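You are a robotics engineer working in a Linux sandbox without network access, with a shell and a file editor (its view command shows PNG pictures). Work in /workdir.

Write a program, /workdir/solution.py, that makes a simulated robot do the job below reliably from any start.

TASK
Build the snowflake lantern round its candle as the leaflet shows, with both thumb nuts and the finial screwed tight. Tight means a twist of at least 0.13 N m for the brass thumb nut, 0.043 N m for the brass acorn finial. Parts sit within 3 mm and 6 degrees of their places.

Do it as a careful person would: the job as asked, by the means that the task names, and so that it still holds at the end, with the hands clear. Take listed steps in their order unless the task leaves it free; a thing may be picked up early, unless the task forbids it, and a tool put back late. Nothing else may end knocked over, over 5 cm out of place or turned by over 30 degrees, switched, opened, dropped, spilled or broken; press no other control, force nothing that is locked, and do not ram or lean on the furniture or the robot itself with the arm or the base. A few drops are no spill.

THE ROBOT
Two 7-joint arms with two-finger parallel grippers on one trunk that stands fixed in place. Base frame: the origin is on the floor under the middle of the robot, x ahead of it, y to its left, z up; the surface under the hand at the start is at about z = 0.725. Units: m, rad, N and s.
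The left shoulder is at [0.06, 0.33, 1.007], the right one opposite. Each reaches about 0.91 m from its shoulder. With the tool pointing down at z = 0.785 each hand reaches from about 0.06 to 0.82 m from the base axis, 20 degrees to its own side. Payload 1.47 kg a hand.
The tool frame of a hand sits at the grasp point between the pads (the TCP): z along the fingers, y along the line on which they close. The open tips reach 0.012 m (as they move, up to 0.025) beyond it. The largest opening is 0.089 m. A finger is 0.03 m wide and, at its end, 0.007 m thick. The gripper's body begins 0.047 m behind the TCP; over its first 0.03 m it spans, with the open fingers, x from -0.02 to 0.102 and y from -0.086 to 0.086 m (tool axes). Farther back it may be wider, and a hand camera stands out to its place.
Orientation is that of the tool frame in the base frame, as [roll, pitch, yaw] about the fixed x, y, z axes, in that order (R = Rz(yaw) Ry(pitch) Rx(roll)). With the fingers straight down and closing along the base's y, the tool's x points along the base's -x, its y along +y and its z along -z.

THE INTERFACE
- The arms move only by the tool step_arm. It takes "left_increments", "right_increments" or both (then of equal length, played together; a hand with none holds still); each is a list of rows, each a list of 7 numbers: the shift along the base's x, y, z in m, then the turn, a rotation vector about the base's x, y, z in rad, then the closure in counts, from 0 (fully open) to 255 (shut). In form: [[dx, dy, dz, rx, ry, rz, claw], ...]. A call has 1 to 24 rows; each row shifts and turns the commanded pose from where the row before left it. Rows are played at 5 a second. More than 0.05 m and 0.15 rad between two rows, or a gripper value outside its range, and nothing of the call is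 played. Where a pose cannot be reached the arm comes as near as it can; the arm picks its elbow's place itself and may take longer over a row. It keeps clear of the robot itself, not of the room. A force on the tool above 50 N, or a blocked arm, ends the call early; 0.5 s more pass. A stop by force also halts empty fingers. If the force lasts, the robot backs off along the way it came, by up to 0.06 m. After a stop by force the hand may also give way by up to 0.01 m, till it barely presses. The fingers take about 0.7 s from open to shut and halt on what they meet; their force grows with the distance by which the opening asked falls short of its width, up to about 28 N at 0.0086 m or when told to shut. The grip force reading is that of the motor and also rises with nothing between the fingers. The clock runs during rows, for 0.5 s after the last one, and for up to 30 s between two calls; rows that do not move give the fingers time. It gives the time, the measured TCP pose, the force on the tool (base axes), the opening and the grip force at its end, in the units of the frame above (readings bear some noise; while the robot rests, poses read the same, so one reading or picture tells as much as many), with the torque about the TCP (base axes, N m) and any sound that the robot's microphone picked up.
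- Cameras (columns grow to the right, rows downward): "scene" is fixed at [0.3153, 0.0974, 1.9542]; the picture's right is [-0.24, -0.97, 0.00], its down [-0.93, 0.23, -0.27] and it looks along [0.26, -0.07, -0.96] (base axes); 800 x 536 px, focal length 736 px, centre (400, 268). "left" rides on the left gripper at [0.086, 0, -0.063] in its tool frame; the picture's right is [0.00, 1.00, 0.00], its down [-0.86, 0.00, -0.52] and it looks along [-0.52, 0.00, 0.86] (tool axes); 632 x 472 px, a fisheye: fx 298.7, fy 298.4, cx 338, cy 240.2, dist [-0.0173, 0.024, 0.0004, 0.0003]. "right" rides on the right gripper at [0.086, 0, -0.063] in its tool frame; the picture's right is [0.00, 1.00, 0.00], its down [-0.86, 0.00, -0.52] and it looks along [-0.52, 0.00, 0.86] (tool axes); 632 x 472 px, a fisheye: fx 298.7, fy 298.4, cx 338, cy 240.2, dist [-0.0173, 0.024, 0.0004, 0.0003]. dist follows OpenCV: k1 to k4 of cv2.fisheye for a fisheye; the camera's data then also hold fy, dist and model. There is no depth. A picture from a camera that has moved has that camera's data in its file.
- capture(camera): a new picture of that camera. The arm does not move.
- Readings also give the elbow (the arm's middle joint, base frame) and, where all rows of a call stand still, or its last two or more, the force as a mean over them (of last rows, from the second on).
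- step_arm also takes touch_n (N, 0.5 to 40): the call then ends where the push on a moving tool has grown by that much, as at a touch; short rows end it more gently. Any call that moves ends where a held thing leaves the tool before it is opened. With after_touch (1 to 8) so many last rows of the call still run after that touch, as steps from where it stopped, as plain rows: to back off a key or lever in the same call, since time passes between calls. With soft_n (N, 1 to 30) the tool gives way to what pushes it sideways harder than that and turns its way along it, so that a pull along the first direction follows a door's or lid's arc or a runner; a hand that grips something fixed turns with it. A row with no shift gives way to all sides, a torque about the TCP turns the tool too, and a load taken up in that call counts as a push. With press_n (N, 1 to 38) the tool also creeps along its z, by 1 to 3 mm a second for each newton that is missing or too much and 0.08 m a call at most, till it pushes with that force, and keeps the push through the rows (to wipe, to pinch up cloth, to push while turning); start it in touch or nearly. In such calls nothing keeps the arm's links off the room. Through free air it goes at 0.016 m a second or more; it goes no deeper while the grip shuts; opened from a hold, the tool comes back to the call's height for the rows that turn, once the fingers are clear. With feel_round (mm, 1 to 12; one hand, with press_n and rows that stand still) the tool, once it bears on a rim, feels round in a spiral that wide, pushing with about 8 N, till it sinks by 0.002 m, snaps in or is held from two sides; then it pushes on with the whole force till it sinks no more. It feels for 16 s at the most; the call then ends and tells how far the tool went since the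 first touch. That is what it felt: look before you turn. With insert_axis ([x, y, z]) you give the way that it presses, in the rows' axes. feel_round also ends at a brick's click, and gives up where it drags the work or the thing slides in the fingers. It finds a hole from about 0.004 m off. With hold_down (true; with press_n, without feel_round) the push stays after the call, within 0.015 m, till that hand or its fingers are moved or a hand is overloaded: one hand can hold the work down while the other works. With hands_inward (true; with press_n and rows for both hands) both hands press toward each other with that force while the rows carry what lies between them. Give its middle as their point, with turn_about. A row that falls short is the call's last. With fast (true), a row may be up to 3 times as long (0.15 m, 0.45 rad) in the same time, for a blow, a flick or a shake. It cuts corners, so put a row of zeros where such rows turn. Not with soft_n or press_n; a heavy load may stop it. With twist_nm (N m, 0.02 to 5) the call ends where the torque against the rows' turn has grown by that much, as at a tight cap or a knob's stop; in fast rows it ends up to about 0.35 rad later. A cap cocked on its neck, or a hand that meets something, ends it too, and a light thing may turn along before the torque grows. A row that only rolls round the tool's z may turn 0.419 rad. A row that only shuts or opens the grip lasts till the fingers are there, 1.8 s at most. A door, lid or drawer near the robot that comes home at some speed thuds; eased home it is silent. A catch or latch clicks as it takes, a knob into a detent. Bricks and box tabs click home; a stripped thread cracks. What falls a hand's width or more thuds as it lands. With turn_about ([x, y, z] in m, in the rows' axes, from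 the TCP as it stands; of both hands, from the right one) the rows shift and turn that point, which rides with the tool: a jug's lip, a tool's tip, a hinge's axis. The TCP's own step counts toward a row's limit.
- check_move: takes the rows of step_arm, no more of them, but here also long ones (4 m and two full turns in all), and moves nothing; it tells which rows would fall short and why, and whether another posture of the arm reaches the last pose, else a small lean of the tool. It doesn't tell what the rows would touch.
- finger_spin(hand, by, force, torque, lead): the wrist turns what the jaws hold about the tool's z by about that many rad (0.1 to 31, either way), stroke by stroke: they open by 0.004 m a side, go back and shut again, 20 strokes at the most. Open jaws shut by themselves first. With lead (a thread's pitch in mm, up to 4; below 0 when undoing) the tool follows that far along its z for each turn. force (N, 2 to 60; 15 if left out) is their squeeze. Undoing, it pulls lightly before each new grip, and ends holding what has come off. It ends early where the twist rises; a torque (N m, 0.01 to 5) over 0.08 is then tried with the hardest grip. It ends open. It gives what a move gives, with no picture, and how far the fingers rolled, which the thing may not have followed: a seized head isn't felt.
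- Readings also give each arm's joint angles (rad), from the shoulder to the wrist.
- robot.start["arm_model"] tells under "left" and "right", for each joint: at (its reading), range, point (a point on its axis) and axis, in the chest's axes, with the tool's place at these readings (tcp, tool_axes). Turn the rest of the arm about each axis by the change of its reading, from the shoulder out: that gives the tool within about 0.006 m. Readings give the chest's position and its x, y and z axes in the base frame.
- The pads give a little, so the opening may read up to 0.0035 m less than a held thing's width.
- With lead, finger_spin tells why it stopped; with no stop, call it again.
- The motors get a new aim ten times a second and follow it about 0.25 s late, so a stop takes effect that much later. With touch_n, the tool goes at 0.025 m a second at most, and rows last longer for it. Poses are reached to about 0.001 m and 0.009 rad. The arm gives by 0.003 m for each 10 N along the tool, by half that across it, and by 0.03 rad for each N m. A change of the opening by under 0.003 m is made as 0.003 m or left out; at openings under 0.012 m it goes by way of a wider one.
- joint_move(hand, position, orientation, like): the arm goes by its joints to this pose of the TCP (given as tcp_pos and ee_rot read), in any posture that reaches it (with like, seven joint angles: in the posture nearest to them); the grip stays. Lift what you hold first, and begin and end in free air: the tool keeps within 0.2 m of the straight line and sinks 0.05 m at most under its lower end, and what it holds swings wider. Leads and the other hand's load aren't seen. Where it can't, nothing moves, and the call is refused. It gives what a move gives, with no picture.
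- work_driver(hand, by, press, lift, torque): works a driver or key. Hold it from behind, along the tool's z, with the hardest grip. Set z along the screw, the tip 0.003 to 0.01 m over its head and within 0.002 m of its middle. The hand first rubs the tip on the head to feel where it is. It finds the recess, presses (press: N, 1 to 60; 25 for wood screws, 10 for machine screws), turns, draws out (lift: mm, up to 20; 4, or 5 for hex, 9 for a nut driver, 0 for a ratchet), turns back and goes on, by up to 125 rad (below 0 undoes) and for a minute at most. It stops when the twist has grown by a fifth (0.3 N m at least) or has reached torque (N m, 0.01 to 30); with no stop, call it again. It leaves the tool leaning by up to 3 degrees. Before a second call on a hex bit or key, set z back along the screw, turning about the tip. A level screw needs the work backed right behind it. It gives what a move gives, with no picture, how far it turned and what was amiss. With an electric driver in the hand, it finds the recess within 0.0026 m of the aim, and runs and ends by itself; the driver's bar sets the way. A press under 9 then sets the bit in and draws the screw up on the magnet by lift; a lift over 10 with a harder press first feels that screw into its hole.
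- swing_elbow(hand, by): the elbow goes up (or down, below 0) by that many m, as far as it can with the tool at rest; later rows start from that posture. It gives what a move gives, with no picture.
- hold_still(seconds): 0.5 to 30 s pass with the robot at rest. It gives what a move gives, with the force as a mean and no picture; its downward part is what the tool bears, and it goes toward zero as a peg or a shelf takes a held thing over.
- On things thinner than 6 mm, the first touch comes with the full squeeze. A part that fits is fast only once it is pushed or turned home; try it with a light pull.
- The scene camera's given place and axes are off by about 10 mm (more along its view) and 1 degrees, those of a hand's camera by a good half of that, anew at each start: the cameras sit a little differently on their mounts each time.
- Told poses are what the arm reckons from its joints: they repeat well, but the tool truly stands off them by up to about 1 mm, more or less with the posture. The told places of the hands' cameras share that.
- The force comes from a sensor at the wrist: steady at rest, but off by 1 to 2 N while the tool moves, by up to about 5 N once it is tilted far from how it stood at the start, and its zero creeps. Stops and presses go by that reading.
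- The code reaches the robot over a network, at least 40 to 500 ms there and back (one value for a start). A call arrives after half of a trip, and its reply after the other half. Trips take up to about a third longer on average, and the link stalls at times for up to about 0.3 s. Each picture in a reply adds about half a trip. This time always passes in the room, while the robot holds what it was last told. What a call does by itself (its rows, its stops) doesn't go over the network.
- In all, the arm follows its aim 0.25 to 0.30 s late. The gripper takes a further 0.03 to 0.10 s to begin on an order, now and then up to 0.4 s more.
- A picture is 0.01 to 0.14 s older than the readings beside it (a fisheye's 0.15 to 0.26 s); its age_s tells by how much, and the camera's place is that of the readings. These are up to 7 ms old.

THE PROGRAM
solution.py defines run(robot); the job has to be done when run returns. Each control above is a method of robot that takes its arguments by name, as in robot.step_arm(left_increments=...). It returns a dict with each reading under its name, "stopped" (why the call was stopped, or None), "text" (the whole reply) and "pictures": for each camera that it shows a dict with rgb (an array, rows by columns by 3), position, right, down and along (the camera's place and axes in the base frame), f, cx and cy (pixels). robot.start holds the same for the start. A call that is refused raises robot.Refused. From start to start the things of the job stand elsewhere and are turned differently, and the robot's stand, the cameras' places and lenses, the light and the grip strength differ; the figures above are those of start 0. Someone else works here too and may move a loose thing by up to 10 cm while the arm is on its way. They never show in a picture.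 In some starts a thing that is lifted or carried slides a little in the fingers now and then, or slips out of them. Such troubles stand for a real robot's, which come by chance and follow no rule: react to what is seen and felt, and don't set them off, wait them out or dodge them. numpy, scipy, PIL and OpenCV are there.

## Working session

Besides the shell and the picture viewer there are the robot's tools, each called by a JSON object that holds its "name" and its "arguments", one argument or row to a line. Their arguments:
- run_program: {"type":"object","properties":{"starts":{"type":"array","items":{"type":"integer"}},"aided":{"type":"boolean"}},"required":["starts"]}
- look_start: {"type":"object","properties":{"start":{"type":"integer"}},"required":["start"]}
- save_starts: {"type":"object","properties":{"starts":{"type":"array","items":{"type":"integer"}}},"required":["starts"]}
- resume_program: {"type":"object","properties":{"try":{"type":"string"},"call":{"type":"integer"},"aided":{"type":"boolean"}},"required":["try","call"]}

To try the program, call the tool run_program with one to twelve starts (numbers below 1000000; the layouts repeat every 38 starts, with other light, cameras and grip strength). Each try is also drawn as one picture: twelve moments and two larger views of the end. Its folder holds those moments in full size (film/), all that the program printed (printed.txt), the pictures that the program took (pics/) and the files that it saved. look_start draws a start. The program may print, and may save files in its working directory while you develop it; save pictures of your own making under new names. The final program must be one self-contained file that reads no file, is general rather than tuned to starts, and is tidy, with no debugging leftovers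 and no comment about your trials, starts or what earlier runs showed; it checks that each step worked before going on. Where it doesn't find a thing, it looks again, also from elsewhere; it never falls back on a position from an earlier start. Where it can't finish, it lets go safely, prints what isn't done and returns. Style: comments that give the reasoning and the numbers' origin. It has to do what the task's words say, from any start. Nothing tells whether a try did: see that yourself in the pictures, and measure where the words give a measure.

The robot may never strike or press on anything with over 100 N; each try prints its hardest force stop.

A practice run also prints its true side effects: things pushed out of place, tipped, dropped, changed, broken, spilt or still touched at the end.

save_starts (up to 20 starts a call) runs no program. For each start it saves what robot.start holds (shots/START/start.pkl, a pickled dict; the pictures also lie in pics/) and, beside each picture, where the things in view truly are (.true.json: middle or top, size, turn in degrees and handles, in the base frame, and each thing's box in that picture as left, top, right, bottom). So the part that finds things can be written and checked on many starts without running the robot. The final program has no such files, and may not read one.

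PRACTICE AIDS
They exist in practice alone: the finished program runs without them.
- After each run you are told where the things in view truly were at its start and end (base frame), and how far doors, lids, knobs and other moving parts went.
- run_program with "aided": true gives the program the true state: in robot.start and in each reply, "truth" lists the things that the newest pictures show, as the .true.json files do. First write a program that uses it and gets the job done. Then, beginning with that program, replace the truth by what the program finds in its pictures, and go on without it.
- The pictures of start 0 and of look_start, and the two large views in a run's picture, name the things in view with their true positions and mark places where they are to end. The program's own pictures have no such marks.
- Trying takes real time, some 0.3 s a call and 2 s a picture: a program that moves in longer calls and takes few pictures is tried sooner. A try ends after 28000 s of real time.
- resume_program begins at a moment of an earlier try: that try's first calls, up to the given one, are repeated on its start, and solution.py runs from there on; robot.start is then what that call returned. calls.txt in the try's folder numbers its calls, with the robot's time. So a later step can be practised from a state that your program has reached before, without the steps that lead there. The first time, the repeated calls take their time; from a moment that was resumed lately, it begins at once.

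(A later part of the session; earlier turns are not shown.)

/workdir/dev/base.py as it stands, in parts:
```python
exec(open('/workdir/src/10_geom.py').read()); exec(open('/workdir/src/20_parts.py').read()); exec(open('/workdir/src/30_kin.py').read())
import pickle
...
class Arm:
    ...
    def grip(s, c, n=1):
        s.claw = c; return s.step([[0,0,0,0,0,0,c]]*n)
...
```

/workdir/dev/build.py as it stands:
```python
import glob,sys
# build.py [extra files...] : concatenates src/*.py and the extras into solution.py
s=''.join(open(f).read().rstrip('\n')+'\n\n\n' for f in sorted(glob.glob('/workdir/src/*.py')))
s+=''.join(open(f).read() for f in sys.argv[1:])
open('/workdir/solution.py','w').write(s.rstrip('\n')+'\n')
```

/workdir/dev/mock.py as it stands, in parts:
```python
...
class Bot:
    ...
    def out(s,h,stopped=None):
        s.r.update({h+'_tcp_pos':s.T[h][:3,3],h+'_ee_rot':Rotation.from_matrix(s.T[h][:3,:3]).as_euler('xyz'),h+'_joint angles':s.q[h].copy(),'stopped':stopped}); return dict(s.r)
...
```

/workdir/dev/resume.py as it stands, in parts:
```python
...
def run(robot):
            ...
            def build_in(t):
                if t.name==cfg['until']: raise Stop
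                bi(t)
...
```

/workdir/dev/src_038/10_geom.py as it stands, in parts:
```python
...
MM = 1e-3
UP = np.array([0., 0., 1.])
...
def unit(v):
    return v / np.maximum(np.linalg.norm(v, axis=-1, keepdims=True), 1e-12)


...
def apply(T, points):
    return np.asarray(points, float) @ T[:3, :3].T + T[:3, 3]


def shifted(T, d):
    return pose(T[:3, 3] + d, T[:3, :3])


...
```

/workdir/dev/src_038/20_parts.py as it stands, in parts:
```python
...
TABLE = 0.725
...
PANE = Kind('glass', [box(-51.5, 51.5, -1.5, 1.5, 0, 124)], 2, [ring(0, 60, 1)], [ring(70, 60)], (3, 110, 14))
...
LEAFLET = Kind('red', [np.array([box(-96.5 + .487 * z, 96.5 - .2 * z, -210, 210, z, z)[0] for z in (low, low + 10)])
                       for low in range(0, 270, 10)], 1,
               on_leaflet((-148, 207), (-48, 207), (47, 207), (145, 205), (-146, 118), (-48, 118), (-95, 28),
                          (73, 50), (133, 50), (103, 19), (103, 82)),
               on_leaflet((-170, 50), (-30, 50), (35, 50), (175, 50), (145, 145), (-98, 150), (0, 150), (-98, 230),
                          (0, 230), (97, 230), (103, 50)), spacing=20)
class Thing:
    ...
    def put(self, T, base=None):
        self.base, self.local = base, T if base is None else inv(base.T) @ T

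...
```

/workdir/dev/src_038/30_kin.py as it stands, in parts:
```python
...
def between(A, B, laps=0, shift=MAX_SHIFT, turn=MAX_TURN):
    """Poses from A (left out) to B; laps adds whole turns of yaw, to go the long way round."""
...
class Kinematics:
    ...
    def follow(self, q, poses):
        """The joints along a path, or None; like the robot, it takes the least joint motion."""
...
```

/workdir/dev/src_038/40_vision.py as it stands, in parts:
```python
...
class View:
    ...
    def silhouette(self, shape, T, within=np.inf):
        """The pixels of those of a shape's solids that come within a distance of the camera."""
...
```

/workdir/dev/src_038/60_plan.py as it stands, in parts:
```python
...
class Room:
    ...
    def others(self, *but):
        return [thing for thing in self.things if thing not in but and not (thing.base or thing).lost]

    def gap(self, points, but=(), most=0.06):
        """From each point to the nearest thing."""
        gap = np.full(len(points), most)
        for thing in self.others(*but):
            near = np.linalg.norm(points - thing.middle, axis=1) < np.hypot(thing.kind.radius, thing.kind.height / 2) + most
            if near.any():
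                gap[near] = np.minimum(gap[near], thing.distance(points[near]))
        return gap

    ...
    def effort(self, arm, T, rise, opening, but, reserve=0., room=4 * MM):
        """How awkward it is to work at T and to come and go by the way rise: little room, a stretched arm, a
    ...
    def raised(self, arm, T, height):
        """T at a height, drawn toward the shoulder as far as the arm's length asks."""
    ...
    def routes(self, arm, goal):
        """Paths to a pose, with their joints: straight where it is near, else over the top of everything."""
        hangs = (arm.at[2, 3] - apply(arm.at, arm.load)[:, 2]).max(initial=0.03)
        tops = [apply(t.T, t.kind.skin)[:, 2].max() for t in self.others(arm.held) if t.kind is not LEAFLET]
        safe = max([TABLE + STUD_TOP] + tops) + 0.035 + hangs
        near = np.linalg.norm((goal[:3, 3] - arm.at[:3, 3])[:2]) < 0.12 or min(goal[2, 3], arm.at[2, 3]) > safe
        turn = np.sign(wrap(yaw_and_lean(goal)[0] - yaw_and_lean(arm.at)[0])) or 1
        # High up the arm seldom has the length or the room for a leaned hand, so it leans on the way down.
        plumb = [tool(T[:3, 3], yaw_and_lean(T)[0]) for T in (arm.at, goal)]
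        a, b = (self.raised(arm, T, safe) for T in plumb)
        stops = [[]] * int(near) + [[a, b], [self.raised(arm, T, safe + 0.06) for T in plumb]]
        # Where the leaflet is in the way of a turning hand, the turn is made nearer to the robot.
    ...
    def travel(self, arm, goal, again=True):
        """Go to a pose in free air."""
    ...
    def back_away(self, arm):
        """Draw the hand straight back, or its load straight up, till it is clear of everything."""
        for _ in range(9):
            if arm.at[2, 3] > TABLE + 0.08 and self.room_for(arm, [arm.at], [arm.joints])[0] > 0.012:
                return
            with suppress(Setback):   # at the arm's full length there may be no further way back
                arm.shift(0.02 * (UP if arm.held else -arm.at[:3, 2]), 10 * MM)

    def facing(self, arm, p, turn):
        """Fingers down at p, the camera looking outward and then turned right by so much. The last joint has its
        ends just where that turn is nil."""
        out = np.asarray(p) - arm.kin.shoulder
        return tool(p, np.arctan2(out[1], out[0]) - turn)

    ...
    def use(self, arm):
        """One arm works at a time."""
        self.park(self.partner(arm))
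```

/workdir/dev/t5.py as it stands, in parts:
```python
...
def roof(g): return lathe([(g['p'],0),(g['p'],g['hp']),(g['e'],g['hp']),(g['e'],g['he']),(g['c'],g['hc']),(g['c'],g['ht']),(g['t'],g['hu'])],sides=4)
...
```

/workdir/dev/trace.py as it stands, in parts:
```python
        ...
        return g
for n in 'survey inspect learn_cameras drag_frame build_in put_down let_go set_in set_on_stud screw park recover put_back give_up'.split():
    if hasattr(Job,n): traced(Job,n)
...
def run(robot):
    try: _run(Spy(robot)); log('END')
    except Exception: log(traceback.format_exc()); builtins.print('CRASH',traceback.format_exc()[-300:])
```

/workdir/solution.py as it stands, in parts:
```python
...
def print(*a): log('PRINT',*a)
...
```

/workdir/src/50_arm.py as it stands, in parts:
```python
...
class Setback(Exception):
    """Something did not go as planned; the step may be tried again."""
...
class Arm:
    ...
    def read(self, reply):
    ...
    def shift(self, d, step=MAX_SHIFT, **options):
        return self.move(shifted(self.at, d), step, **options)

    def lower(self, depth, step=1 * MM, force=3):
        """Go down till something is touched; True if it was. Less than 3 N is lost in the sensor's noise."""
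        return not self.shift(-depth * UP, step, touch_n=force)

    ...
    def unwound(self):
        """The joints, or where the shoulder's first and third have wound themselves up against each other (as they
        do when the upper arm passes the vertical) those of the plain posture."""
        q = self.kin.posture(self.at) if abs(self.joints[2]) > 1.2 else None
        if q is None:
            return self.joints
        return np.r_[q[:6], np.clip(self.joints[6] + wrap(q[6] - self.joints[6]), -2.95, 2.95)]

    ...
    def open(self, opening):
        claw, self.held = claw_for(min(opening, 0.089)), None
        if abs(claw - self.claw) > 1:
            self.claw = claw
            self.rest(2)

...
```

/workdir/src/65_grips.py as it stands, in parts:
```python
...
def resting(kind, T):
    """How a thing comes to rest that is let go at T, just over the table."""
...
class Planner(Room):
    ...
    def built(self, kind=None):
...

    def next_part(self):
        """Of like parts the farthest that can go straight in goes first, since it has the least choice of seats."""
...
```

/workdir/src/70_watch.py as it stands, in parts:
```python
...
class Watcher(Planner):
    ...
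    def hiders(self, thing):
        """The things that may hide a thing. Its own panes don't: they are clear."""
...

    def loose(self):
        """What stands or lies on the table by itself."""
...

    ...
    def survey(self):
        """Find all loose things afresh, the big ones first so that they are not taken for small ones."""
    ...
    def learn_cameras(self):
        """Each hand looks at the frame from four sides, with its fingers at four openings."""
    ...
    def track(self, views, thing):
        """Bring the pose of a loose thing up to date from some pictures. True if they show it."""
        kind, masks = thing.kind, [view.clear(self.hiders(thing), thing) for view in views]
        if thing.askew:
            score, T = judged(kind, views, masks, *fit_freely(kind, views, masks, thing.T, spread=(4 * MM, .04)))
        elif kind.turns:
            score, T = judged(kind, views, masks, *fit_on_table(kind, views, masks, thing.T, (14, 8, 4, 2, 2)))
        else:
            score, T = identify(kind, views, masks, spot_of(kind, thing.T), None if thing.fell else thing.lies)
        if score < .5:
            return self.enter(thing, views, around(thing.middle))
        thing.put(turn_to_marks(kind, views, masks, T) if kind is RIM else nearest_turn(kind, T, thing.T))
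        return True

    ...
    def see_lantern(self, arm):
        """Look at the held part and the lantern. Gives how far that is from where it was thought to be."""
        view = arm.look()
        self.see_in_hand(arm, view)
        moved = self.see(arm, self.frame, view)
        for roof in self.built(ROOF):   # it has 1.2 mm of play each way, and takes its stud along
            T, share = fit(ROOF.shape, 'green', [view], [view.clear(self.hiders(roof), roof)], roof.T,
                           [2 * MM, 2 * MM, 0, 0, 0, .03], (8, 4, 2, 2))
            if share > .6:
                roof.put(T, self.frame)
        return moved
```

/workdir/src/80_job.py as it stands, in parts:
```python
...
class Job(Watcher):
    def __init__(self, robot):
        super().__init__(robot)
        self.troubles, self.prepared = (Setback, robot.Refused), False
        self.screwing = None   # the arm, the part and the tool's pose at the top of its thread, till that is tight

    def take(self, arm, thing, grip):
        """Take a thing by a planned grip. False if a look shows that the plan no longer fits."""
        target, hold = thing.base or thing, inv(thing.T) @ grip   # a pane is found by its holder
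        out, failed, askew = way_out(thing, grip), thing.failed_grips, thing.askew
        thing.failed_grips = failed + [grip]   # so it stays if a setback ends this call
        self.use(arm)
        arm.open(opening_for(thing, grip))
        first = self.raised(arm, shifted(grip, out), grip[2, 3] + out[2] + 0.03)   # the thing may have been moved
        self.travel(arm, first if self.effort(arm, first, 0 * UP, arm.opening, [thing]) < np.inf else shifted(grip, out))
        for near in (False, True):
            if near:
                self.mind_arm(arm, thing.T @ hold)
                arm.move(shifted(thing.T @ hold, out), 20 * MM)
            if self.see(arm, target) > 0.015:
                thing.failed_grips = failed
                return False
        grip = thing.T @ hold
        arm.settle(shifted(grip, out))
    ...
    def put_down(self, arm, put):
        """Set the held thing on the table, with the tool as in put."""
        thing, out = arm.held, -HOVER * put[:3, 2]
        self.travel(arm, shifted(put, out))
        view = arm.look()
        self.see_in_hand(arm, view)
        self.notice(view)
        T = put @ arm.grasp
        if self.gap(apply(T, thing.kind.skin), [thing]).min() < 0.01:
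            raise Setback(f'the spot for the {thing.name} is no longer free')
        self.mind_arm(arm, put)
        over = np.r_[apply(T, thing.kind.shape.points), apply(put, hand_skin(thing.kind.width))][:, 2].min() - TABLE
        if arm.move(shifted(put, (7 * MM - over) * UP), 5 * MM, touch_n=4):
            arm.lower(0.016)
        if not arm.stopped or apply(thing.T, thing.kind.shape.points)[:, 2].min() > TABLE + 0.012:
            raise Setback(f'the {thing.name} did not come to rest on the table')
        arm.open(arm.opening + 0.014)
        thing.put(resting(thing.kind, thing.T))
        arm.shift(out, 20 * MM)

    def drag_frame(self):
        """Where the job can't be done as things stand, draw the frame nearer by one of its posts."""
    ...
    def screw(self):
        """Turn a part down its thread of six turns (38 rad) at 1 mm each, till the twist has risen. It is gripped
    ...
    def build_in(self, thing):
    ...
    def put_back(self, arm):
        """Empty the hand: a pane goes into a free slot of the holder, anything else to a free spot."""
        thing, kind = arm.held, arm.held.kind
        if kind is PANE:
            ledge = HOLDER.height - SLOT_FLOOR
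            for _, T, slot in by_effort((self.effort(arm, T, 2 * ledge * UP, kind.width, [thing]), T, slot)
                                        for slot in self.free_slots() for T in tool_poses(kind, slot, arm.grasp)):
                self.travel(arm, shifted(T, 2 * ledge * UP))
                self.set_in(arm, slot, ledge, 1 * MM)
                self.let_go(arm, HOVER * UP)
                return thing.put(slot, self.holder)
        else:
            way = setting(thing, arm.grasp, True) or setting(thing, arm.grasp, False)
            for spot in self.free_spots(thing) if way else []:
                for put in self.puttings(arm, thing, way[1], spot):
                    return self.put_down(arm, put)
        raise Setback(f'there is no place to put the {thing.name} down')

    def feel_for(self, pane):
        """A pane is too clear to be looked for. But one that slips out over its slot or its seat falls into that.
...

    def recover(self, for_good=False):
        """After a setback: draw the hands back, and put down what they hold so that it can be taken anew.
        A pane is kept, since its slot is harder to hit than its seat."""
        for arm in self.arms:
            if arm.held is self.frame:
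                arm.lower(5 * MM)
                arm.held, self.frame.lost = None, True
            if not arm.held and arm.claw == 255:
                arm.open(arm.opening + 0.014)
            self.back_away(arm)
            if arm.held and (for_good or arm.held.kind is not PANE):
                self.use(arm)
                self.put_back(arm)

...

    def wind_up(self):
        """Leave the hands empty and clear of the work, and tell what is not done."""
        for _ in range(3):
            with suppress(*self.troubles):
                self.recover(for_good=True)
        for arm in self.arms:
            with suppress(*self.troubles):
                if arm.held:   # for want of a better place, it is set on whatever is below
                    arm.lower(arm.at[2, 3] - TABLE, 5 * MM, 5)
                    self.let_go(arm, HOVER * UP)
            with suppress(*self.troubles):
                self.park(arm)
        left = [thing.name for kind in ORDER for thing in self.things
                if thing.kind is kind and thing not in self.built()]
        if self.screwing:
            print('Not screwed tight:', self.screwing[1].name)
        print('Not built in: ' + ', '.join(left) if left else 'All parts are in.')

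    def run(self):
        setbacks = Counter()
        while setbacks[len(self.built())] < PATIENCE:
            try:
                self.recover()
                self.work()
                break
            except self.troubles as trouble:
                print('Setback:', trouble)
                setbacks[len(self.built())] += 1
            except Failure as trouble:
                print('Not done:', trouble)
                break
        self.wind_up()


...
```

```bash
cd /workdir && python - <<'E'
def sub(f,a,b):
    s=open(f).read(); assert s.count(a)==1,(f,a,s.count(a)); open(f,'w').write(s.replace(a,b))
W='src/70_watch.py'; J='src/80_job.py'; A='src/50_arm.py'; G='src/65_grips.py'; P='src/60_plan.py'
sub(P,'''    def gap(self, points, but=(), most=0.06):
        """From each point to the nearest thing."""
        gap = np.full(len(points), most)
        for thing in self.others(*but):
            near = np.linalg.norm(points - thing.middle, axis=1) < np.hypot(thing.kind.radius, thing.kind.height / 2) + most
''','''    def obstacles(self, *but):
        """A thing that a picture has failed to show may well be there still, unless it fell."""
        return [thing for thing in self.things if thing not in but and not (thing.lost and thing.fell)]

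    def gap(self, points, but=(), most=0.06):
        """From each point to the nearest thing."""
        gap = np.full(len(points), most)
        for thing in self.obstacles(*but):
            size = np.hypot(thing.kind.radius, thing.kind.height / 2)
            near = np.linalg.norm(points - thing.middle, axis=1) < size + most
''')
sub(P,"for t in self.others(arm.held) if t.kind is not LEAFLET]","for t in self.obstacles(arm.held) if t.kind is not LEAFLET]")
sub(W,'''        kind, masks = thing.kind, [view.clear(self.hiders(thing), thing) for view in views]
        if thing.askew:
''','''        kind, masks = thing.kind, [view.clear(self.hiders(thing), thing) for view in views]
        if thing is self.frame:   # behind the frosted panes its red is washed out
            for (view, clear), pane in product(zip(views, masks), self.built(PANE)):
                clear &= view.silhouette(PANE.shape, pane.T) == 0
        if thing.askew:
''')
sub(W,"        if score < .5:\n","        if score < (.6 if thing is self.frame else .5):\n")
sub(J,'''        if not arm.stopped or apply(thing.T, thing.kind.shape.points)[:, 2].min() > TABLE + 0.012:
            raise Setback(f'the {thing.name} did not come to rest on the table')
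        arm.open(arm.opening + 0.014)
        thing.put(resting(thing.kind, thing.T))
        arm.shift(out, 20 * MM)
''','''        if not arm.stopped:
            raise Setback(f'the {thing.name} did not come to rest on the table')
        swung = apply(thing.T, thing.kind.shape.points)[:, 2].min() > TABLE + 0.012   # it touches far too soon
        arm.open(arm.opening + 0.014)
        thing.put(resting(thing.kind, thing.T))
        arm.shift(out, 20 * MM)
        if swung:
            thing.lost = thing.fell = True
            raise Setback(f'the {thing.name} had swung round in the fingers')
''')
sub(J,'''        thing, kind = arm.held, arm.held.kind
        if kind is PANE:
''','''        thing, kind = arm.held, arm.held.kind
        self.use(arm)
        if kind is PANE:
''')
s=open(J).read(); a=s.index("    def recover("); b=s.index("    def wind_up(")
s=s[:a]+'''    def draw_back(self):
        """Bring both hands into free air, wherever a setback has left them."""
        for arm in self.arms:
            if arm.held is self.frame:
                arm.lower(5 * MM)
                arm.held, self.frame.lost = None, True
            if not arm.held and arm.claw == 255:
                arm.open(arm.opening + 0.014)
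            self.back_away(arm)

    def work(self):
        """The job, from the start or from where a setback has left it."""
        self.draw_back()
        for thing in self.things:
            if thing.kind is PANE and thing.fell:
                self.feel_for(thing)
        if any(thing.lost for thing in self.loose()):
            self.survey()
        for arm in self.arms:   # a part is taken anew, but a pane is kept: its slot is harder to hit than its seat
            if arm.held and arm.held.kind is not PANE:
                self.put_back(arm)
        if self.frame.lost:
            raise Setback('the frame has not been found')
        if not self.prepared:
            self.drag_frame()
            self.learn_cameras()
            self.prepared = True
        if self.screwing:
            self.screw()
        while thing := self.arms[0].held or self.arms[1].held or self.next_part():
            self.build_in(thing)

'''+s[b:]
open(J,'w').write(s)
sub(J,'''        for _ in range(3):
            with suppress(*self.troubles):
                self.recover(for_good=True)
''','''        for arm in 3 * self.arms:
            with suppress(*self.troubles):
                self.draw_back()
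                if arm.held:
                    self.put_back(arm)
''')
sub(J,"                self.recover()\n","")
E
grep -n "lost" src/*.py | cut -c1-170
```

```text
src/20_parts.py:119:        self.lost = base is None   # until it has been seen, its pose means nothing
src/50_arm.py:46:            thing.lost = thing.fell = True
src/50_arm.py:83:        """Go down till something is touched; True if it was. Less than 3 N is lost in the sensor's noise."""
src/60_plan.py:14:        return [thing for thing in self.things if thing not in but and not (thing.base or thing).lost]
src/60_plan.py:18:        return [thing for thing in self.things if thing not in but and not (thing.lost and thing.fell)]
src/65_grips.py:299:                elif (not thing.lost and self.frame.distance(thing.middle[None]) < 0.15
src/70_watch.py:58:        thing.lost, masks = False, [view.clear(others, thing) for view in views]
src/70_watch.py:76:                thing.lost |= thing.kind.colour == 'brass'
src/70_watch.py:78:                      if not self.enter(thing, views, TABLE_TOP if thing.lost else around(thing.middle))
src/70_watch.py:79:                      and (thing.lost or thing.kind is not LEAFLET)]   # a fallen part may hide the leaflet's print
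src/70_watch.py:81:                thing.lost = True
src/70_watch.py:116:            if thing not in but and thing.kind is not LEAFLET and not thing.lost:
src/70_watch.py:128:            thing.lost = True
src/80_job.py:40:            target.lost = True
src/80_job.py:46:            target.lost = True
src/80_job.py:81:            thing.lost = thing.fell = True
src/80_job.py:110:                (thing.base or thing).lost, thing.failed_grips = True, []
src/80_job.py:308:                    pane.lost = pane.fell = False
src/80_job.py:317:                arm.held, self.frame.lost = None, True
src/80_job.py:328:        if any(thing.lost for thing in self.loose()):
src/80_job.py:333:        if self.frame.lost:
```

```bash
cd /workdir && sed -i "s/park recover put_back give_up/park draw_back put_back wind_up/" dev/trace.py && cat > dev/s_blind.py <<'E'
tr=J.track; cnt=[0]
def track(views,thing,J=J,tr=tr,cnt=cnt):
    if thing is J.frame and any(a.held for a in J.arms) and cnt[0]<1:
        cnt[0]+=1; return False
    return tr(views,thing)
J.track=track
J.run()
E
echo "dict(run='044_start143',call=284,built=['pane'],until='nut',script='s_blind.py')" > dev/res.txt; sed -i "s/if t.name==cfg\['until'\]/if t.name.split()[-1]==cfg['until']/" dev/resume.py; python dev/build.py dev/trace.py dev/resume.py
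```

```text
(no output)
```

{"name": "resume_program", "arguments": {
  "try": "044_start143",
  "call": 284,
  "aided": true
}}

```text
start 143: the program ran to its end; ended at 693 s after 120 calls; force stops 0; side effects: none; picture: runs/045_start143/film.png
truly, at the start (base frame, m): red lantern frame middle [0.705, -0.123, 0.81], turned 92.0 degrees; cream church candle middle [0.521, -0.053, 0.772], turned 160.0 degrees; snowflake pane middle [0.562, 0.066, 0.793], turned -82.0 degrees; snowflake pane middle [0.61, 0.073, 0.793], turned -82.0 degrees; snowflake pane middle [0.653, 0.079, 0.793], turned -82.0 degrees; snowflake pane middle [0.7, 0.086, 0.793], turned -82.0 degrees; red top rim middle [0.688, -0.454, 0.731], turned 26.0 degrees; green lantern roof middle [0.839, 0.243, 0.761], turned 145.0 degrees; brass thumb nut middle [0.593, -0.247, 0.732], turned -177.0 degrees; brass thumb nut middle [0.492, -0.315, 0.732], turned -8.0 degrees; brass acorn finial middle [0.68, 0.277, 0.737], turned 30.0 degrees; pane holder middle [0.631, 0.076, 0.739], turned -82.0 degrees
truly, at the end (base frame, m): red lantern frame middle [0.417, -0.122, 0.81], turned 93.0 degrees; cream church candle middle [0.417, -0.123, 0.785], turned -70.0 degrees; snowflake pane middle [0.413, -0.067, 0.807], turned 3.0 degrees; snowflake pane middle [0.361, -0.125, 0.807], turned -87.0 degrees; snowflake pane middle [0.472, -0.119, 0.807], turned -87.0 degrees; snowflake pane middle [0.42, -0.178, 0.807], turned 3.0 degrees; red top rim middle [0.417, -0.123, 0.877], turned 93.0 degrees; green lantern roof middle [0.839, 0.243, 0.761], turned 145.0 degrees; brass thumb nut middle [0.593, -0.247, 0.732], turned -177.0 degrees; brass thumb nut middle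 [0.492, -0.315, 0.732], turned -8.0 degrees; brass acorn finial middle [0.68, 0.277, 0.737], turned 30.0 degrees; pane holder middle [0.631, 0.076, 0.739], turned -82.0 degrees
```

```bash
cd /workdir; cut -c1-170 runs/045_start143/log.txt | grep -v "look \|park" | head -70
```

```text
   0.0 c284  draw_back
   0.0 c284  build_in rim
   0.0 c284   take right rim <0.7121 -0.5048 0.7519 y25.7 t0.0>
 508.6 c288    swing_elbow {'hand': 'right', 'by': 0.02}
 512.5 c291    = see 0.0007 rim <0.6880 -0.4543 0.7250 y25.7 t0.0> ttilt 0 err [0.0, -0.3, 0.0] yaw -0.3 
 514.0 c293    = see 0.0007 rim <0.6875 -0.4540 0.7250 y25.7 t0.0> ttilt 0 err [-0.5, -0.0, 0.0] yaw -0.3 
 524.2 c300   = take True op 0.0308 
 524.2 c300   bring right
 529.1 c303    = see_in_hand None grasp [0.8, -55.5, 26.0] tilt 0.2  ttilt 0 err [0.3, 0.2, 0.1] yaw -0.3 
 529.1 c303  PRINT Setback: the frame is not where it was
 529.1 c303  draw_back
 529.1 c303  survey
 548.3 c317   = enter True frame <0.4163 -0.1236 0.7250 y93.2 t0.0> ttilt 0 err [-0.7, -1.6, -12.0] yaw 0.2 
 548.3 c317   = enter True leaflet <0.9260 -0.0980 0.7250 y2.0 t0.0>notruth 
 548.3 c317   = enter True holder <0.6305 0.0737 0.7250 y-81.7 t0.0> ttilt 0 err [-0.5, -2.3, 0.0] yaw 0.3 
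 548.3 c317   = enter True roof <0.8383 0.2420 0.7250 y-35.1 t0.0> ttilt 0 err [-0.7, -1.0, -5.3] yaw -0.1 
 548.3 c317   = enter True finial <0.6964 0.2858 0.7348 y-149.3 t85.3> ttilt 85 err [0.0, -1.0, -0.6] yaw 0.7 
 548.3 c317   = enter True nut <0.5929 -0.2497 0.7250 y0.0 t0.0> ttilt 0 err [-0.1, -2.7, 0.1] yaw -3.0 
 548.3 c317   = enter True other nut <0.4915 -0.3171 0.7250 y0.0 t0.0> ttilt 0 err [-0.5, -2.1, 0.1] yaw 8.0 
 548.3 c317  put_back right
 563.9 c320   put_down right <0.6877 -0.5283 0.7508 y60.1 t0.2>
 565.2 c321    swing_elbow {'hand': 'right', 'by': 0.02}
 569.1 c324    = see_in_hand None grasp [0.7, -55.4, 26.0] tilt 0.3  ttilt 0 err [0.1, 0.6, 0.8] yaw -0.1 
 574.6 c326     STOP in row 12 (right hand): the force on the tool changed by as mu [0.688, -0.5289, 0.7513] [-0.4, -0.3, -0.3] [0.04, -0.14, -0.01] {}
 574.6 c326    = lower True (0.0160)<0.6880 -0.5289 0.7513 y60.5 t0.4>[-0.4 -0.3 -0.3] foot 0.7250 
 577.3 c328  build_in rim
 577.3 c328   take right rim <0.6885 -0.5283 0.7519 y60.5 t0.0>
 580.0 c332    = see 0.0002 rim <0.6403 -0.5009 0.7250 y60.5 t0.0> ttilt 0 err [0.3, 0.1, 0.0] yaw 0.5 
 581.4 c334    = see 0.0007 rim <0.6400 -0.5015 0.7250 y60.5 t0.0> ttilt 0 err [-0.0, -0.5, 0.0] yaw 0.5 
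 589.6 c339   = take True op 0.0308 
 589.6 c339   bring right
 591.1 c341    STOP in row 4 (right hand): the held thing left the tool; the comma [0.6876, -0.5292, 0.912] [-0.4, -0.5, -0.1] [0.09, -0.07, -0.01] {}
 591.1 c341  PRINT Setback: the rim slipped out of the fingers
 591.1 c341  draw_back
 592.3 c342  survey
 624.1 c366   swing_elbow {'hand': 'left', 'by': 0.02}
 629.7 c369   = enter True frame <0.4164 -0.1218 0.7250 y92.8 t0.0> ttilt 0 err [-0.6, 0.2, -12.0] yaw -0.2 
 629.7 c369   = enter False leaflet <0.9260 -0.0980 0.7250 y2.0 t0.0>notruth 
 629.7 c369   = enter True rim <0.6623 -0.5075 0.7250 y52.4 t0.0> ttilt 0 err [-0.7, -0.5, 0.0] yaw 0.4 
 629.7 c369   = enter True holder <0.6302 0.0740 0.7250 y-81.8 t0.0> ttilt 0 err [-0.8, -2.0, 0.0] yaw 0.2 
 629.7 c369   = enter True roof <0.8387 0.2409 0.7250 y-35.1 t0.0> ttilt 0 err [-0.3, -2.1, -5.3] yaw -0.1 
 629.7 c369   = enter True finial <0.6971 0.2855 0.7348 y-146.8 t85.3> ttilt 85 err [1.1, -2.0, -0.6] yaw 3.2 cpu 4
 629.7 c369   = enter True nut <0.4911 -0.3163 0.7250 y0.0 t0.0> ttilt 0 err [-0.9, -1.3, 0.1] yaw 8.0 
 629.7 c369   = enter True other nut <0.5921 -0.2487 0.7250 y0.0 t0.0> ttilt 0 err [-0.9, -1.7, 0.1] yaw -3.0 
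 629.7 c369  build_in rim
 629.7 c369   take right rim <0.7062 -0.5413 0.7519 y52.4 t0.0>
 651.6 c373    swing_elbow {'hand': 'right', 'by': 0.026393350936489757}
 655.5 c376    = see 0.0014 rim <0.6634 -0.5066 0.7250 y52.5 t0.0> ttilt 0 err [0.4, 0.4, 0.0] yaw 0.5 
 656.9 c378    = see 0.0004 rim <0.6632 -0.5067 0.7250 y52.5 t0.0> ttilt 0 err [0.2, 0.3, 0.0] yaw 0.5 
 669.3 c387   = take True op 0.0308 
 669.3 c387   bring right
 674.3 c390    = see_in_hand None grasp [0.2, -55.3, 32.0] tilt 0.9  ttilt 1 err [0.0, 0.1, -0.1] yaw -0.4 
 674.3 c390    = see 0.0020 frame <0.4165 -0.1227 0.7250 y93.4 t0.0> ttilt 0 err [-0.5, -0.7, -12.0] yaw 0.4 
 676.7 c393    = see_in_hand None grasp [0.2, -55.2, 31.9] tilt 1.7  ttilt 2 err [0.5, 0.2, 0.6] yaw -0.2 
 676.7 c393   = bring <0.0000 0.0000 0.1460 y0.0 t0.0>  
 676.7 c393   set_in right <0.4165 -0.1227 0.8710 y93.4 t0.0> 0.0240 0.0012
 683.4 c399    = hover True <0.4720 -0.1196 0.9307 y93.5 t1.6> 
 686.2 c400    = lower False (0.0090)<0.4724 -0.1197 0.9220 y93.4 t1.5>[ 0.2  0.  -1.1] foot 0.8915 
 688.1 c401    = lower False (0.0165,0.0040,8)<0.4721 -0.1199 0.9052 y93.3 t1.6>[ 0.6  0.4 -0.6] foot 0.8748 
 689.9 c402     STOP in row 6 (right hand): the force on the tool changed by as muc [0.4725, -0.1198, 0.9017] [-0.2, -0.3, 0.1] [0.01, -0.12, -0.02] {}
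 689.9 c402    = lower True (0.0090)<0.4725 -0.1198 0.9017 y93.5 t1.5>[-0.2 -0.3  0.1] foot 0.8713 
 692.6 c404  END
```

```bash
cd /workdir && cat dev/build.py; python dev/build.py; head -30 solution.py; awk 'length>120 {print FILENAME": "FNR": "$0}' src/*.py; python - <<'E'
import ast,re
src=open('/workdir/solution.py').read(); t=ast.parse(src)
names=set()
for n in ast.walk(t):
    if isinstance(n,(ast.FunctionDef,ast.ClassDef)): names.add(n.name)
for n in t.body:
    if isinstance(n,ast.Assign):
        for x in ast.walk(n.targets[0]):
            if isinstance(x,ast.Name): names.add(x.id)
    if isinstance(n,(ast.Import,ast.ImportFrom)):
        for a in n.names: names.add(a.asname or a.name)
for n in sorted(names):
    if len(re.findall(r'\b'+n+r'\b',src))<2: print('unused',n)
# unused locals
for f in ast.walk(t):
    if isinstance(f,ast.FunctionDef):
        st={x.id for x in ast.walk(f) if isinstance(x,ast.Name) and isinstance(x.ctx,ast.Store)}|{a.arg for a in f.args.args}
        ld={x.id for x in ast.walk(f) if isinstance(x,ast.Name) and isinstance(x.ctx,ast.Load)}
        u=st-ld-{'_','self'}
        if u: print(f.name,u)
E
```

```text
import glob,sys
# build.py [extra files...] : concatenates src/*.py and the extras into solution.py
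s=''.join(open(f).read().rstrip('\n')+'\n\n\n' for f in sorted(glob.glob('/workdir/src/*.py')))
s+=''.join(open(f).read() for f in sys.argv[1:])
open('/workdir/solution.py','w').write(s.rstrip('\n')+'\n')
from collections import Counter
from contextlib import suppress
from functools import lru_cache
from itertools import cycle, product

import cv2
import numpy as np
from scipy import ndimage
from scipy.spatial.transform import Rotation

MM = 1e-3
UP = np.array([0., 0., 1.])


# ---------------------------------------------------------------- poses (4 x 4 matrices)

def unit(v):
    return v / np.maximum(np.linalg.norm(v, axis=-1, keepdims=True), 1e-12)


def wrap(angle, period=2 * np.pi):
    return (angle + period / 2) % period - period / 2


def rotation(vector):
    return Rotation.from_rotvec(np.asarray(vector, float)).as_matrix()


def rotvec(R):
    return Rotation.from_matrix(R[:3, :3]).as_rotvec()
src/60_plan.py: 115:                 legs = [(start, end, laps * (k == len(via) // 2 - 1)) for k, (start, end) in enumerate(zip(via, via[1:]))]
src/60_plan.py: 116:                 path = [T for leg in legs if leg[2] or abs(leg[0] - leg[1]).max() > 1e-4 for T in between(*leg)] or [goal]
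src/70_watch.py: 88:             poses = [self.facing(arm, self.frame.T[:3, 3] * [1, 1, 0] + 0.99 * UP, turn) for turn in (.6, 2.2, 3.9, 5.5)]
src/80_job.py: 29:         self.travel(arm, first if self.effort(arm, first, 0 * UP, arm.opening, [thing]) < np.inf else shifted(grip, out))
src/80_job.py: 132:                 self.travel(arm, self.raised(arm, shifted(T, 0.13 * unit((T @ arm.grasp - T)[:3, 3] * [1, 1, 0])), 0.98))
track {'clear'}
```

```bash
cd /workdir && python - <<'E'
def sub(f,a,b):
    s=open(f).read(); assert s.count(a)==1,(f,a,s.count(a)); open(f,'w').write(s.replace(a,b))
W='src/70_watch.py'; J='src/80_job.py'; A='src/50_arm.py'; G='src/65_grips.py'; P='src/60_plan.py'
sub('src/10_geom.py','from collections import Counter\n','''"""Build the snowflake lantern: candle, four panes, rim, two thumb nuts, roof and finial, in the leaflet's order.

Seeing. The hands' cameras are calibrated on the fingers and the frame. Things are found by their colour, and their
poses by fitting their outlines. Each is looked at again just before it is taken, since it may have been moved.
Planning. Grips and ways are checked against a model of the arm and of all things on the table. A part that lies,
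or is too far off to go straight in, is first put down at a better spot; a frame that is too far off is drawn nearer.
Building. Every part is lowered till it touches, and counts as in only at the height of its seat. A nut or the finial
is screwed till the twist has risen after the full length of its thread.
Trouble. Whatever does not go as planned raises a Setback: the hands draw back, what is missing is looked for anew,
and the job goes on from there.
"""
from collections import Counter
''')
sub(P,'''                legs = [(start, end, laps * (k == len(via) // 2 - 1)) for k, (start, end) in enumerate(zip(via, via[1:]))]
                path = [T for leg in legs if leg[2] or abs(leg[0] - leg[1]).max() > 1e-4 for T in between(*leg)] or [goal]
                joints = arm.kin.follow(arm.unwound(), path)
''','''                legs = zip(via, via[1:], laps * (np.arange(len(via)) == len(via) // 2 - 1))
                path = [T for start, end, extra in legs if extra or abs(start - end).max() > 1e-4
                        for T in between(start, end, extra)] or [goal]
                joints = arm.kin.follow(arm.unwound(), path)
''')
sub(W,'''            poses = [self.facing(arm, self.frame.T[:3, 3] * [1, 1, 0] + 0.99 * UP, turn) for turn in (.6, 2.2, 3.9, 5.5)]
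''','''            over = self.frame.T[:3, 3] * [1, 1, 0] + 0.99 * UP
            poses = [self.facing(arm, over, turn) for turn in (.6, 2.2, 3.9, 5.5)]
''')
sub(J,'''        first = self.raised(arm, shifted(grip, out), grip[2, 3] + out[2] + 0.03)   # the thing may have been moved
        self.travel(arm, first if self.effort(arm, first, 0 * UP, arm.opening, [thing]) < np.inf else shifted(grip, out))
''','''        # The first look is from higher up, where there is room for it, since the thing may have been moved.
        first = self.raised(arm, shifted(grip, out), grip[2, 3] + out[2] + 0.03)
        roomy = self.effort(arm, first, 0 * UP, arm.opening, [thing]) < np.inf
        self.travel(arm, first if roomy else shifted(grip, out))
''')
sub(J,'''                self.travel(arm, self.raised(arm, shifted(T, 0.13 * unit((T @ arm.grasp - T)[:3, 3] * [1, 1, 0])), 0.98))
''','''                aside = 0.13 * unit((T @ arm.grasp - T)[:3, 3] * [1, 1, 0])
                self.travel(arm, self.raised(arm, shifted(T, aside), 0.98))
''')
sub(J,"""        self.troubles, self.prepared = (Setback, robot.Refused), False
""","""        self.troubles = Setback, robot.Refused, ValueError   # the last where a picture leaves a fit unsolvable
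        self.prepared = False
""")
sub(W,'''            if share > .6:
                roof.put(T, self.frame)
''','''            if share < .4:   # in its seat nine tenths of its outline are found
                roof.put(roof.T)
                roof.lost = roof.fell = True
                raise Setback('the roof is not in its seat')
            roof.put(T, self.frame)
''')
E
python dev/build.py dev/trace.py; awk 'length>120 {print FILENAME": "FNR": "$0}' src/*.py; cat dev/mc.sh; bash dev/mc.sh 5 2>&1 | tail -8
```

```text
#!/bin/bash
# mc.sh SEED
cd /workdir; export OMP_NUM_THREADS=1
timeout 560 python dev/mock.py 0 38 2 $1 > /tmp/m0.txt 2>&1 & timeout 560 python dev/mock.py 1 38 2 $1 > /tmp/m1.txt 2>&1; wait
cat /tmp/m0.txt /tmp/m1.txt | sed -E 's/(\[[^]]*\] )(\1)+/\1x /g' | awk '{n++; if (NF>3 || $3+0>60) print} END{print n" runs"}'
AttributeError: 'NoneType' object has no attribute 'clear'
37 FAIL 18s    seat = self.bring(arm)
  File "/workdir/src/80_job.py", line 139, in bring
    if self.see_lantern(arm) < 8 * MM:
  File "/workdir/src/70_watch.py", line 163, in see_lantern
    T, share = fit(ROOF.shape, 'green', [view], [view.clear(self.hiders(roof), roof)], roof.T,
AttributeError: 'NoneType' object has no attribute 'clear'
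342 runs
```

```bash
cd /workdir && cat dev/mock.py
```

```text
# kinematic Monte Carlo of the job's logic: mock.py first last step seed
import pickle,json,sys,time,glob,traceback
for f in sorted(glob.glob('/workdir/src/*.py')): exec(compile(open(f).read(),f,'exec'))
exec('KINDS='+open('/workdir/dev/t11.py').read().split('KINDS=')[1].split("if __name__")[0])
np.set_printoptions(precision=3,suppress=True,linewidth=160)
class Bot:
    class Refused(Exception): pass
    def __init__(s,n):
        s.start=pickle.load(open(f'/workdir/shots/{n}/start.pkl','rb')); s.r=dict(s.start); s.T={}; s.q={}; s.kin={}; s.notes=[]; s.width=None
        for h in('left','right'):
            s.kin[h]=Kinematics(s.start['arm_model'][h],np.array(s.start['chest position'])); s.q[h]=np.array(s.start[h+'_joint angles']); s.T[h]=s.kin[h].forward(s.q[h])[0]
    def out(s,h,stopped=None):
        s.r.update({h+'_tcp_pos':s.T[h][:3,3],h+'_ee_rot':Rotation.from_matrix(s.T[h][:3,:3]).as_euler('xyz'),h+'_joint angles':s.q[h].copy(),'stopped':stopped}); return dict(s.r)
    def step_arm(s,**k):
        h='left' if 'left_increments' in k else 'right'
        for r in k[h+'_increments']:
            assert np.linalg.norm(r[:3])<=.05 and np.linalg.norm(r[3:6])<=.15,r
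            T=pose(s.T[h][:3,3]+r[:3],rotation(r[3:6])@s.T[h][:3,:3]); q=s.kin[h].solve(T,s.q[h],20)
            if q is None or s.kin[h].slack(q)<-.1: s.notes.append('SHORT'); break
            s.T[h],s.q[h]=T,q
            s.r[h+'_opening']=max(np.interp(r[6],[0,100,150,160,180,200,230,255],[88.9,54.1,36.9,32.8,25.5,18.7,8.1,0])*MM,s.width if r[6]==255 and s.width else 0)
        return s.out(h)
    def check_move(s,**k): return {}
    def swing_elbow(s,hand,by):
        q=s.kin[hand].posture(s.T[hand])
        if abs(s.q[hand][2])<1.2 and abs(q[4]-s.q[hand][4])<1.2: q[6]=s.q[hand][6]+wrap(q[6]-s.q[hand][6]); s.q[hand]=q if abs(q[6])<3.05 else s.q[hand]
        return s.out(hand)
    def joint_move(s,hand,like,position,orientation): s.T[hand]=pose(position,Rotation.from_euler('xyz',orientation).as_matrix()); s.q[hand]=s.kin[hand].solve(s.T[hand],like,20); s.notes.append('J'); return s.out(hand)
    def finger_spin(s,hand,**k):
        s.q[hand][6]=rng.choice([3.05,-3.05,rng.uniform(-3,3)]); s.T[hand]=s.kin[hand].forward(s.q[hand])[0]
        return {**s.out(hand,'torque asked'),'fingers rolled':38}
Arm.look=lambda s:None
def calibrate(*a): pass
def white_balance(v): return np.ones(3)
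def lower(arm,depth,step=0,force=0):
    low=np.r_[apply(arm.at,arm.load),apply(arm.at,hand_skin(.02))][:,2].min()-TABLE; arm.shift(-min(depth,max(low,0))*UP); arm.stopped='touch'; return True
Arm.lower=lower
class M(Job):
    def enter(s,t,*a): t.put(s.true[t]); t.lost=False; return True
    def track(s,v,t): return s.enter(t)
    def notice(s,*a): pass
    def see_in_hand(s,*a): pass
    def place(s,t,p,r,rest,least):
        for _ in range(200):
            P=upright(*(p[:2]+r*rng.uniform(.3,1)*heading(rng.uniform(0,7))[:2]),TABLE)@rest; pts=apply(P,t.kind.skin); x=Thing('',t.kind,P)
            if s.gap(pts,[t]).min()>least and pts[:,0].min()>.27 and all(x.distance(o.middle[None])[0]>0 for o in s.others(t)): s.true[t]=P; return P
        s.true[t]=t.T
    def take(s,arm,t,g):
        s.bot.width=width_for(t,g)
        if not t.base and t.kind is not FRAME and t not in s.moved and rng.random()<.4:
            s.moved.add(t); s.place(t,t.middle,.1,shifted(t.T,-t.middle*[1,1,0]-TABLE*UP),.004); s.bot.notes.append('m-'+t.name)
        s.fresh=True; s.bot.notes.append(t.name[:3]+arm.side[0].upper()+('%d'%np.degrees(tilt_of(g)) if tilt_of(g)>.02 else '')+'e'*int(skewed(t,g)))
        return super().take(arm,t,g)
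    def put_down(s,arm,put):
        t=arm.held; super().put_down(arm,put); s.true[t]=t.T
    def let_go(s,arm,out):
        t=arm.held; super().let_go(arm,out); s.true[t]=upright(*t.T[:2,3],TABLE,yaw_of(t.T))
    def travel(s,arm,goal,again=True):
        t=arm.held
        if t and s.fresh and rng.random()<{NUT:.2,RIM:.25,CANDLE:.1,ROOF:.1,FINIAL:.1}.get(t.kind,0):
            lie=not t.kind.turns and rng.random()<.6 or t.kind is FINIAL
            s.place(t,t.middle+rng.uniform(0,.3)*(goal[:3,3]-t.middle),.08,upright(0,0,0,rng.uniform(0,7))@lying(t.kind) if lie else upright(0,0,0,rng.uniform(0,7)*(t.kind.turns>0)),.002)
            s.bot.width=0; s.bot.notes.append('DROP'+'l'*lie); arm.rest(1)
        s.fresh=False; s.goal=goal
        return super().travel(arm,goal,again)
    def set_in(s,arm,place,ledge,step): s.hover(arm,place,ledge+.005); arm.shift(-(ledge+.005)*UP)
    def set_on_stud(s,arm,seat):
        s.hover(arm,s.frame.T@seat,.015); arm.shift(-.009*UP); t=arm.held
        if t.kind is NUT and t not in s.tried and rng.random()<.5:
            s.tried.add(t); arm.shift(.018*UP); arm.hold(t,turned_over(NUT,t.T)); s.bot.notes.append('INV'); raise Setback('slipped upside down')
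def make(n):
    b=Bot(n); J=M(b); J.bot=b; W=world(n); J.true={}; J.moved=set(); J.tried=set(); J.fresh=False
    for t in J.things:
        if t.kind is not PANE: w=next(w for w in W if w.kind is t.kind); W.remove(w); J.true[t]=w.T if t.kind.turns or w.lies else upright(*w.T[:3,3])
    return b,J
if __name__=='__main__':
  import builtins
  for n in range(*map(int,sys.argv[1:4])):
    rng=np.random.default_rng(n+100*int(sys.argv[4])); b,J=make(n); t0=time.time(); bad=[]
    def print(*a):
        m=' '.join(map(str,a))
        if 'slipped' not in m and 'All parts' not in m:
            b.notes.append('['+m.replace('Setback: ','')[:50]+']'); bad.append(m)
            if len(bad)==1: pickle.dump(([(t.name,t.T,t.base and t.base.name,t.lost) for t in J.things],[(a.at,a.joints,a.opening,a.held and a.held.name) for a in J.arms],J.goal),open(f'/tmp/mock_{n}_{sys.argv[4]}.pkl','wb'))
    try: J.run()
    except Exception: b.notes.append(traceback.format_exc()[-500:]); bad.append('Not')
    ok=not any('Not' in m for m in bad)
    builtins.print(n,'ok' if ok else 'FAIL','%.0fs'%(time.time()-t0),(' '.join(b.notes)[-420:] if len(sys.argv)<7 else ' '.join(b.notes)[:600]) if bad or 'SHORT' in b.notes or len(sys.argv)>5 else '',flush=True)
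```

```bash
cd /workdir && sed -i 's/    def see_in_hand(s,\*a): pass/    def see_in_hand(s,*a): pass\n    def see_lantern(s,arm): return s.see(arm,s.frame)/' dev/mock.py && bash dev/mc.sh 5 2>&1 | cut -c1-520 | tail -12
```

```text
13 ok 22s fraL m-candle canR canR panL panL panL panL rimR m-nut nutR nutR17 nutL [a move is out of the reach of the left arm] nutL INV othR17 m-other nut othR othR nutL52 nutR17 nutR m-roof rooL17 rooL17 rooL finL17 finR
38 runs
```

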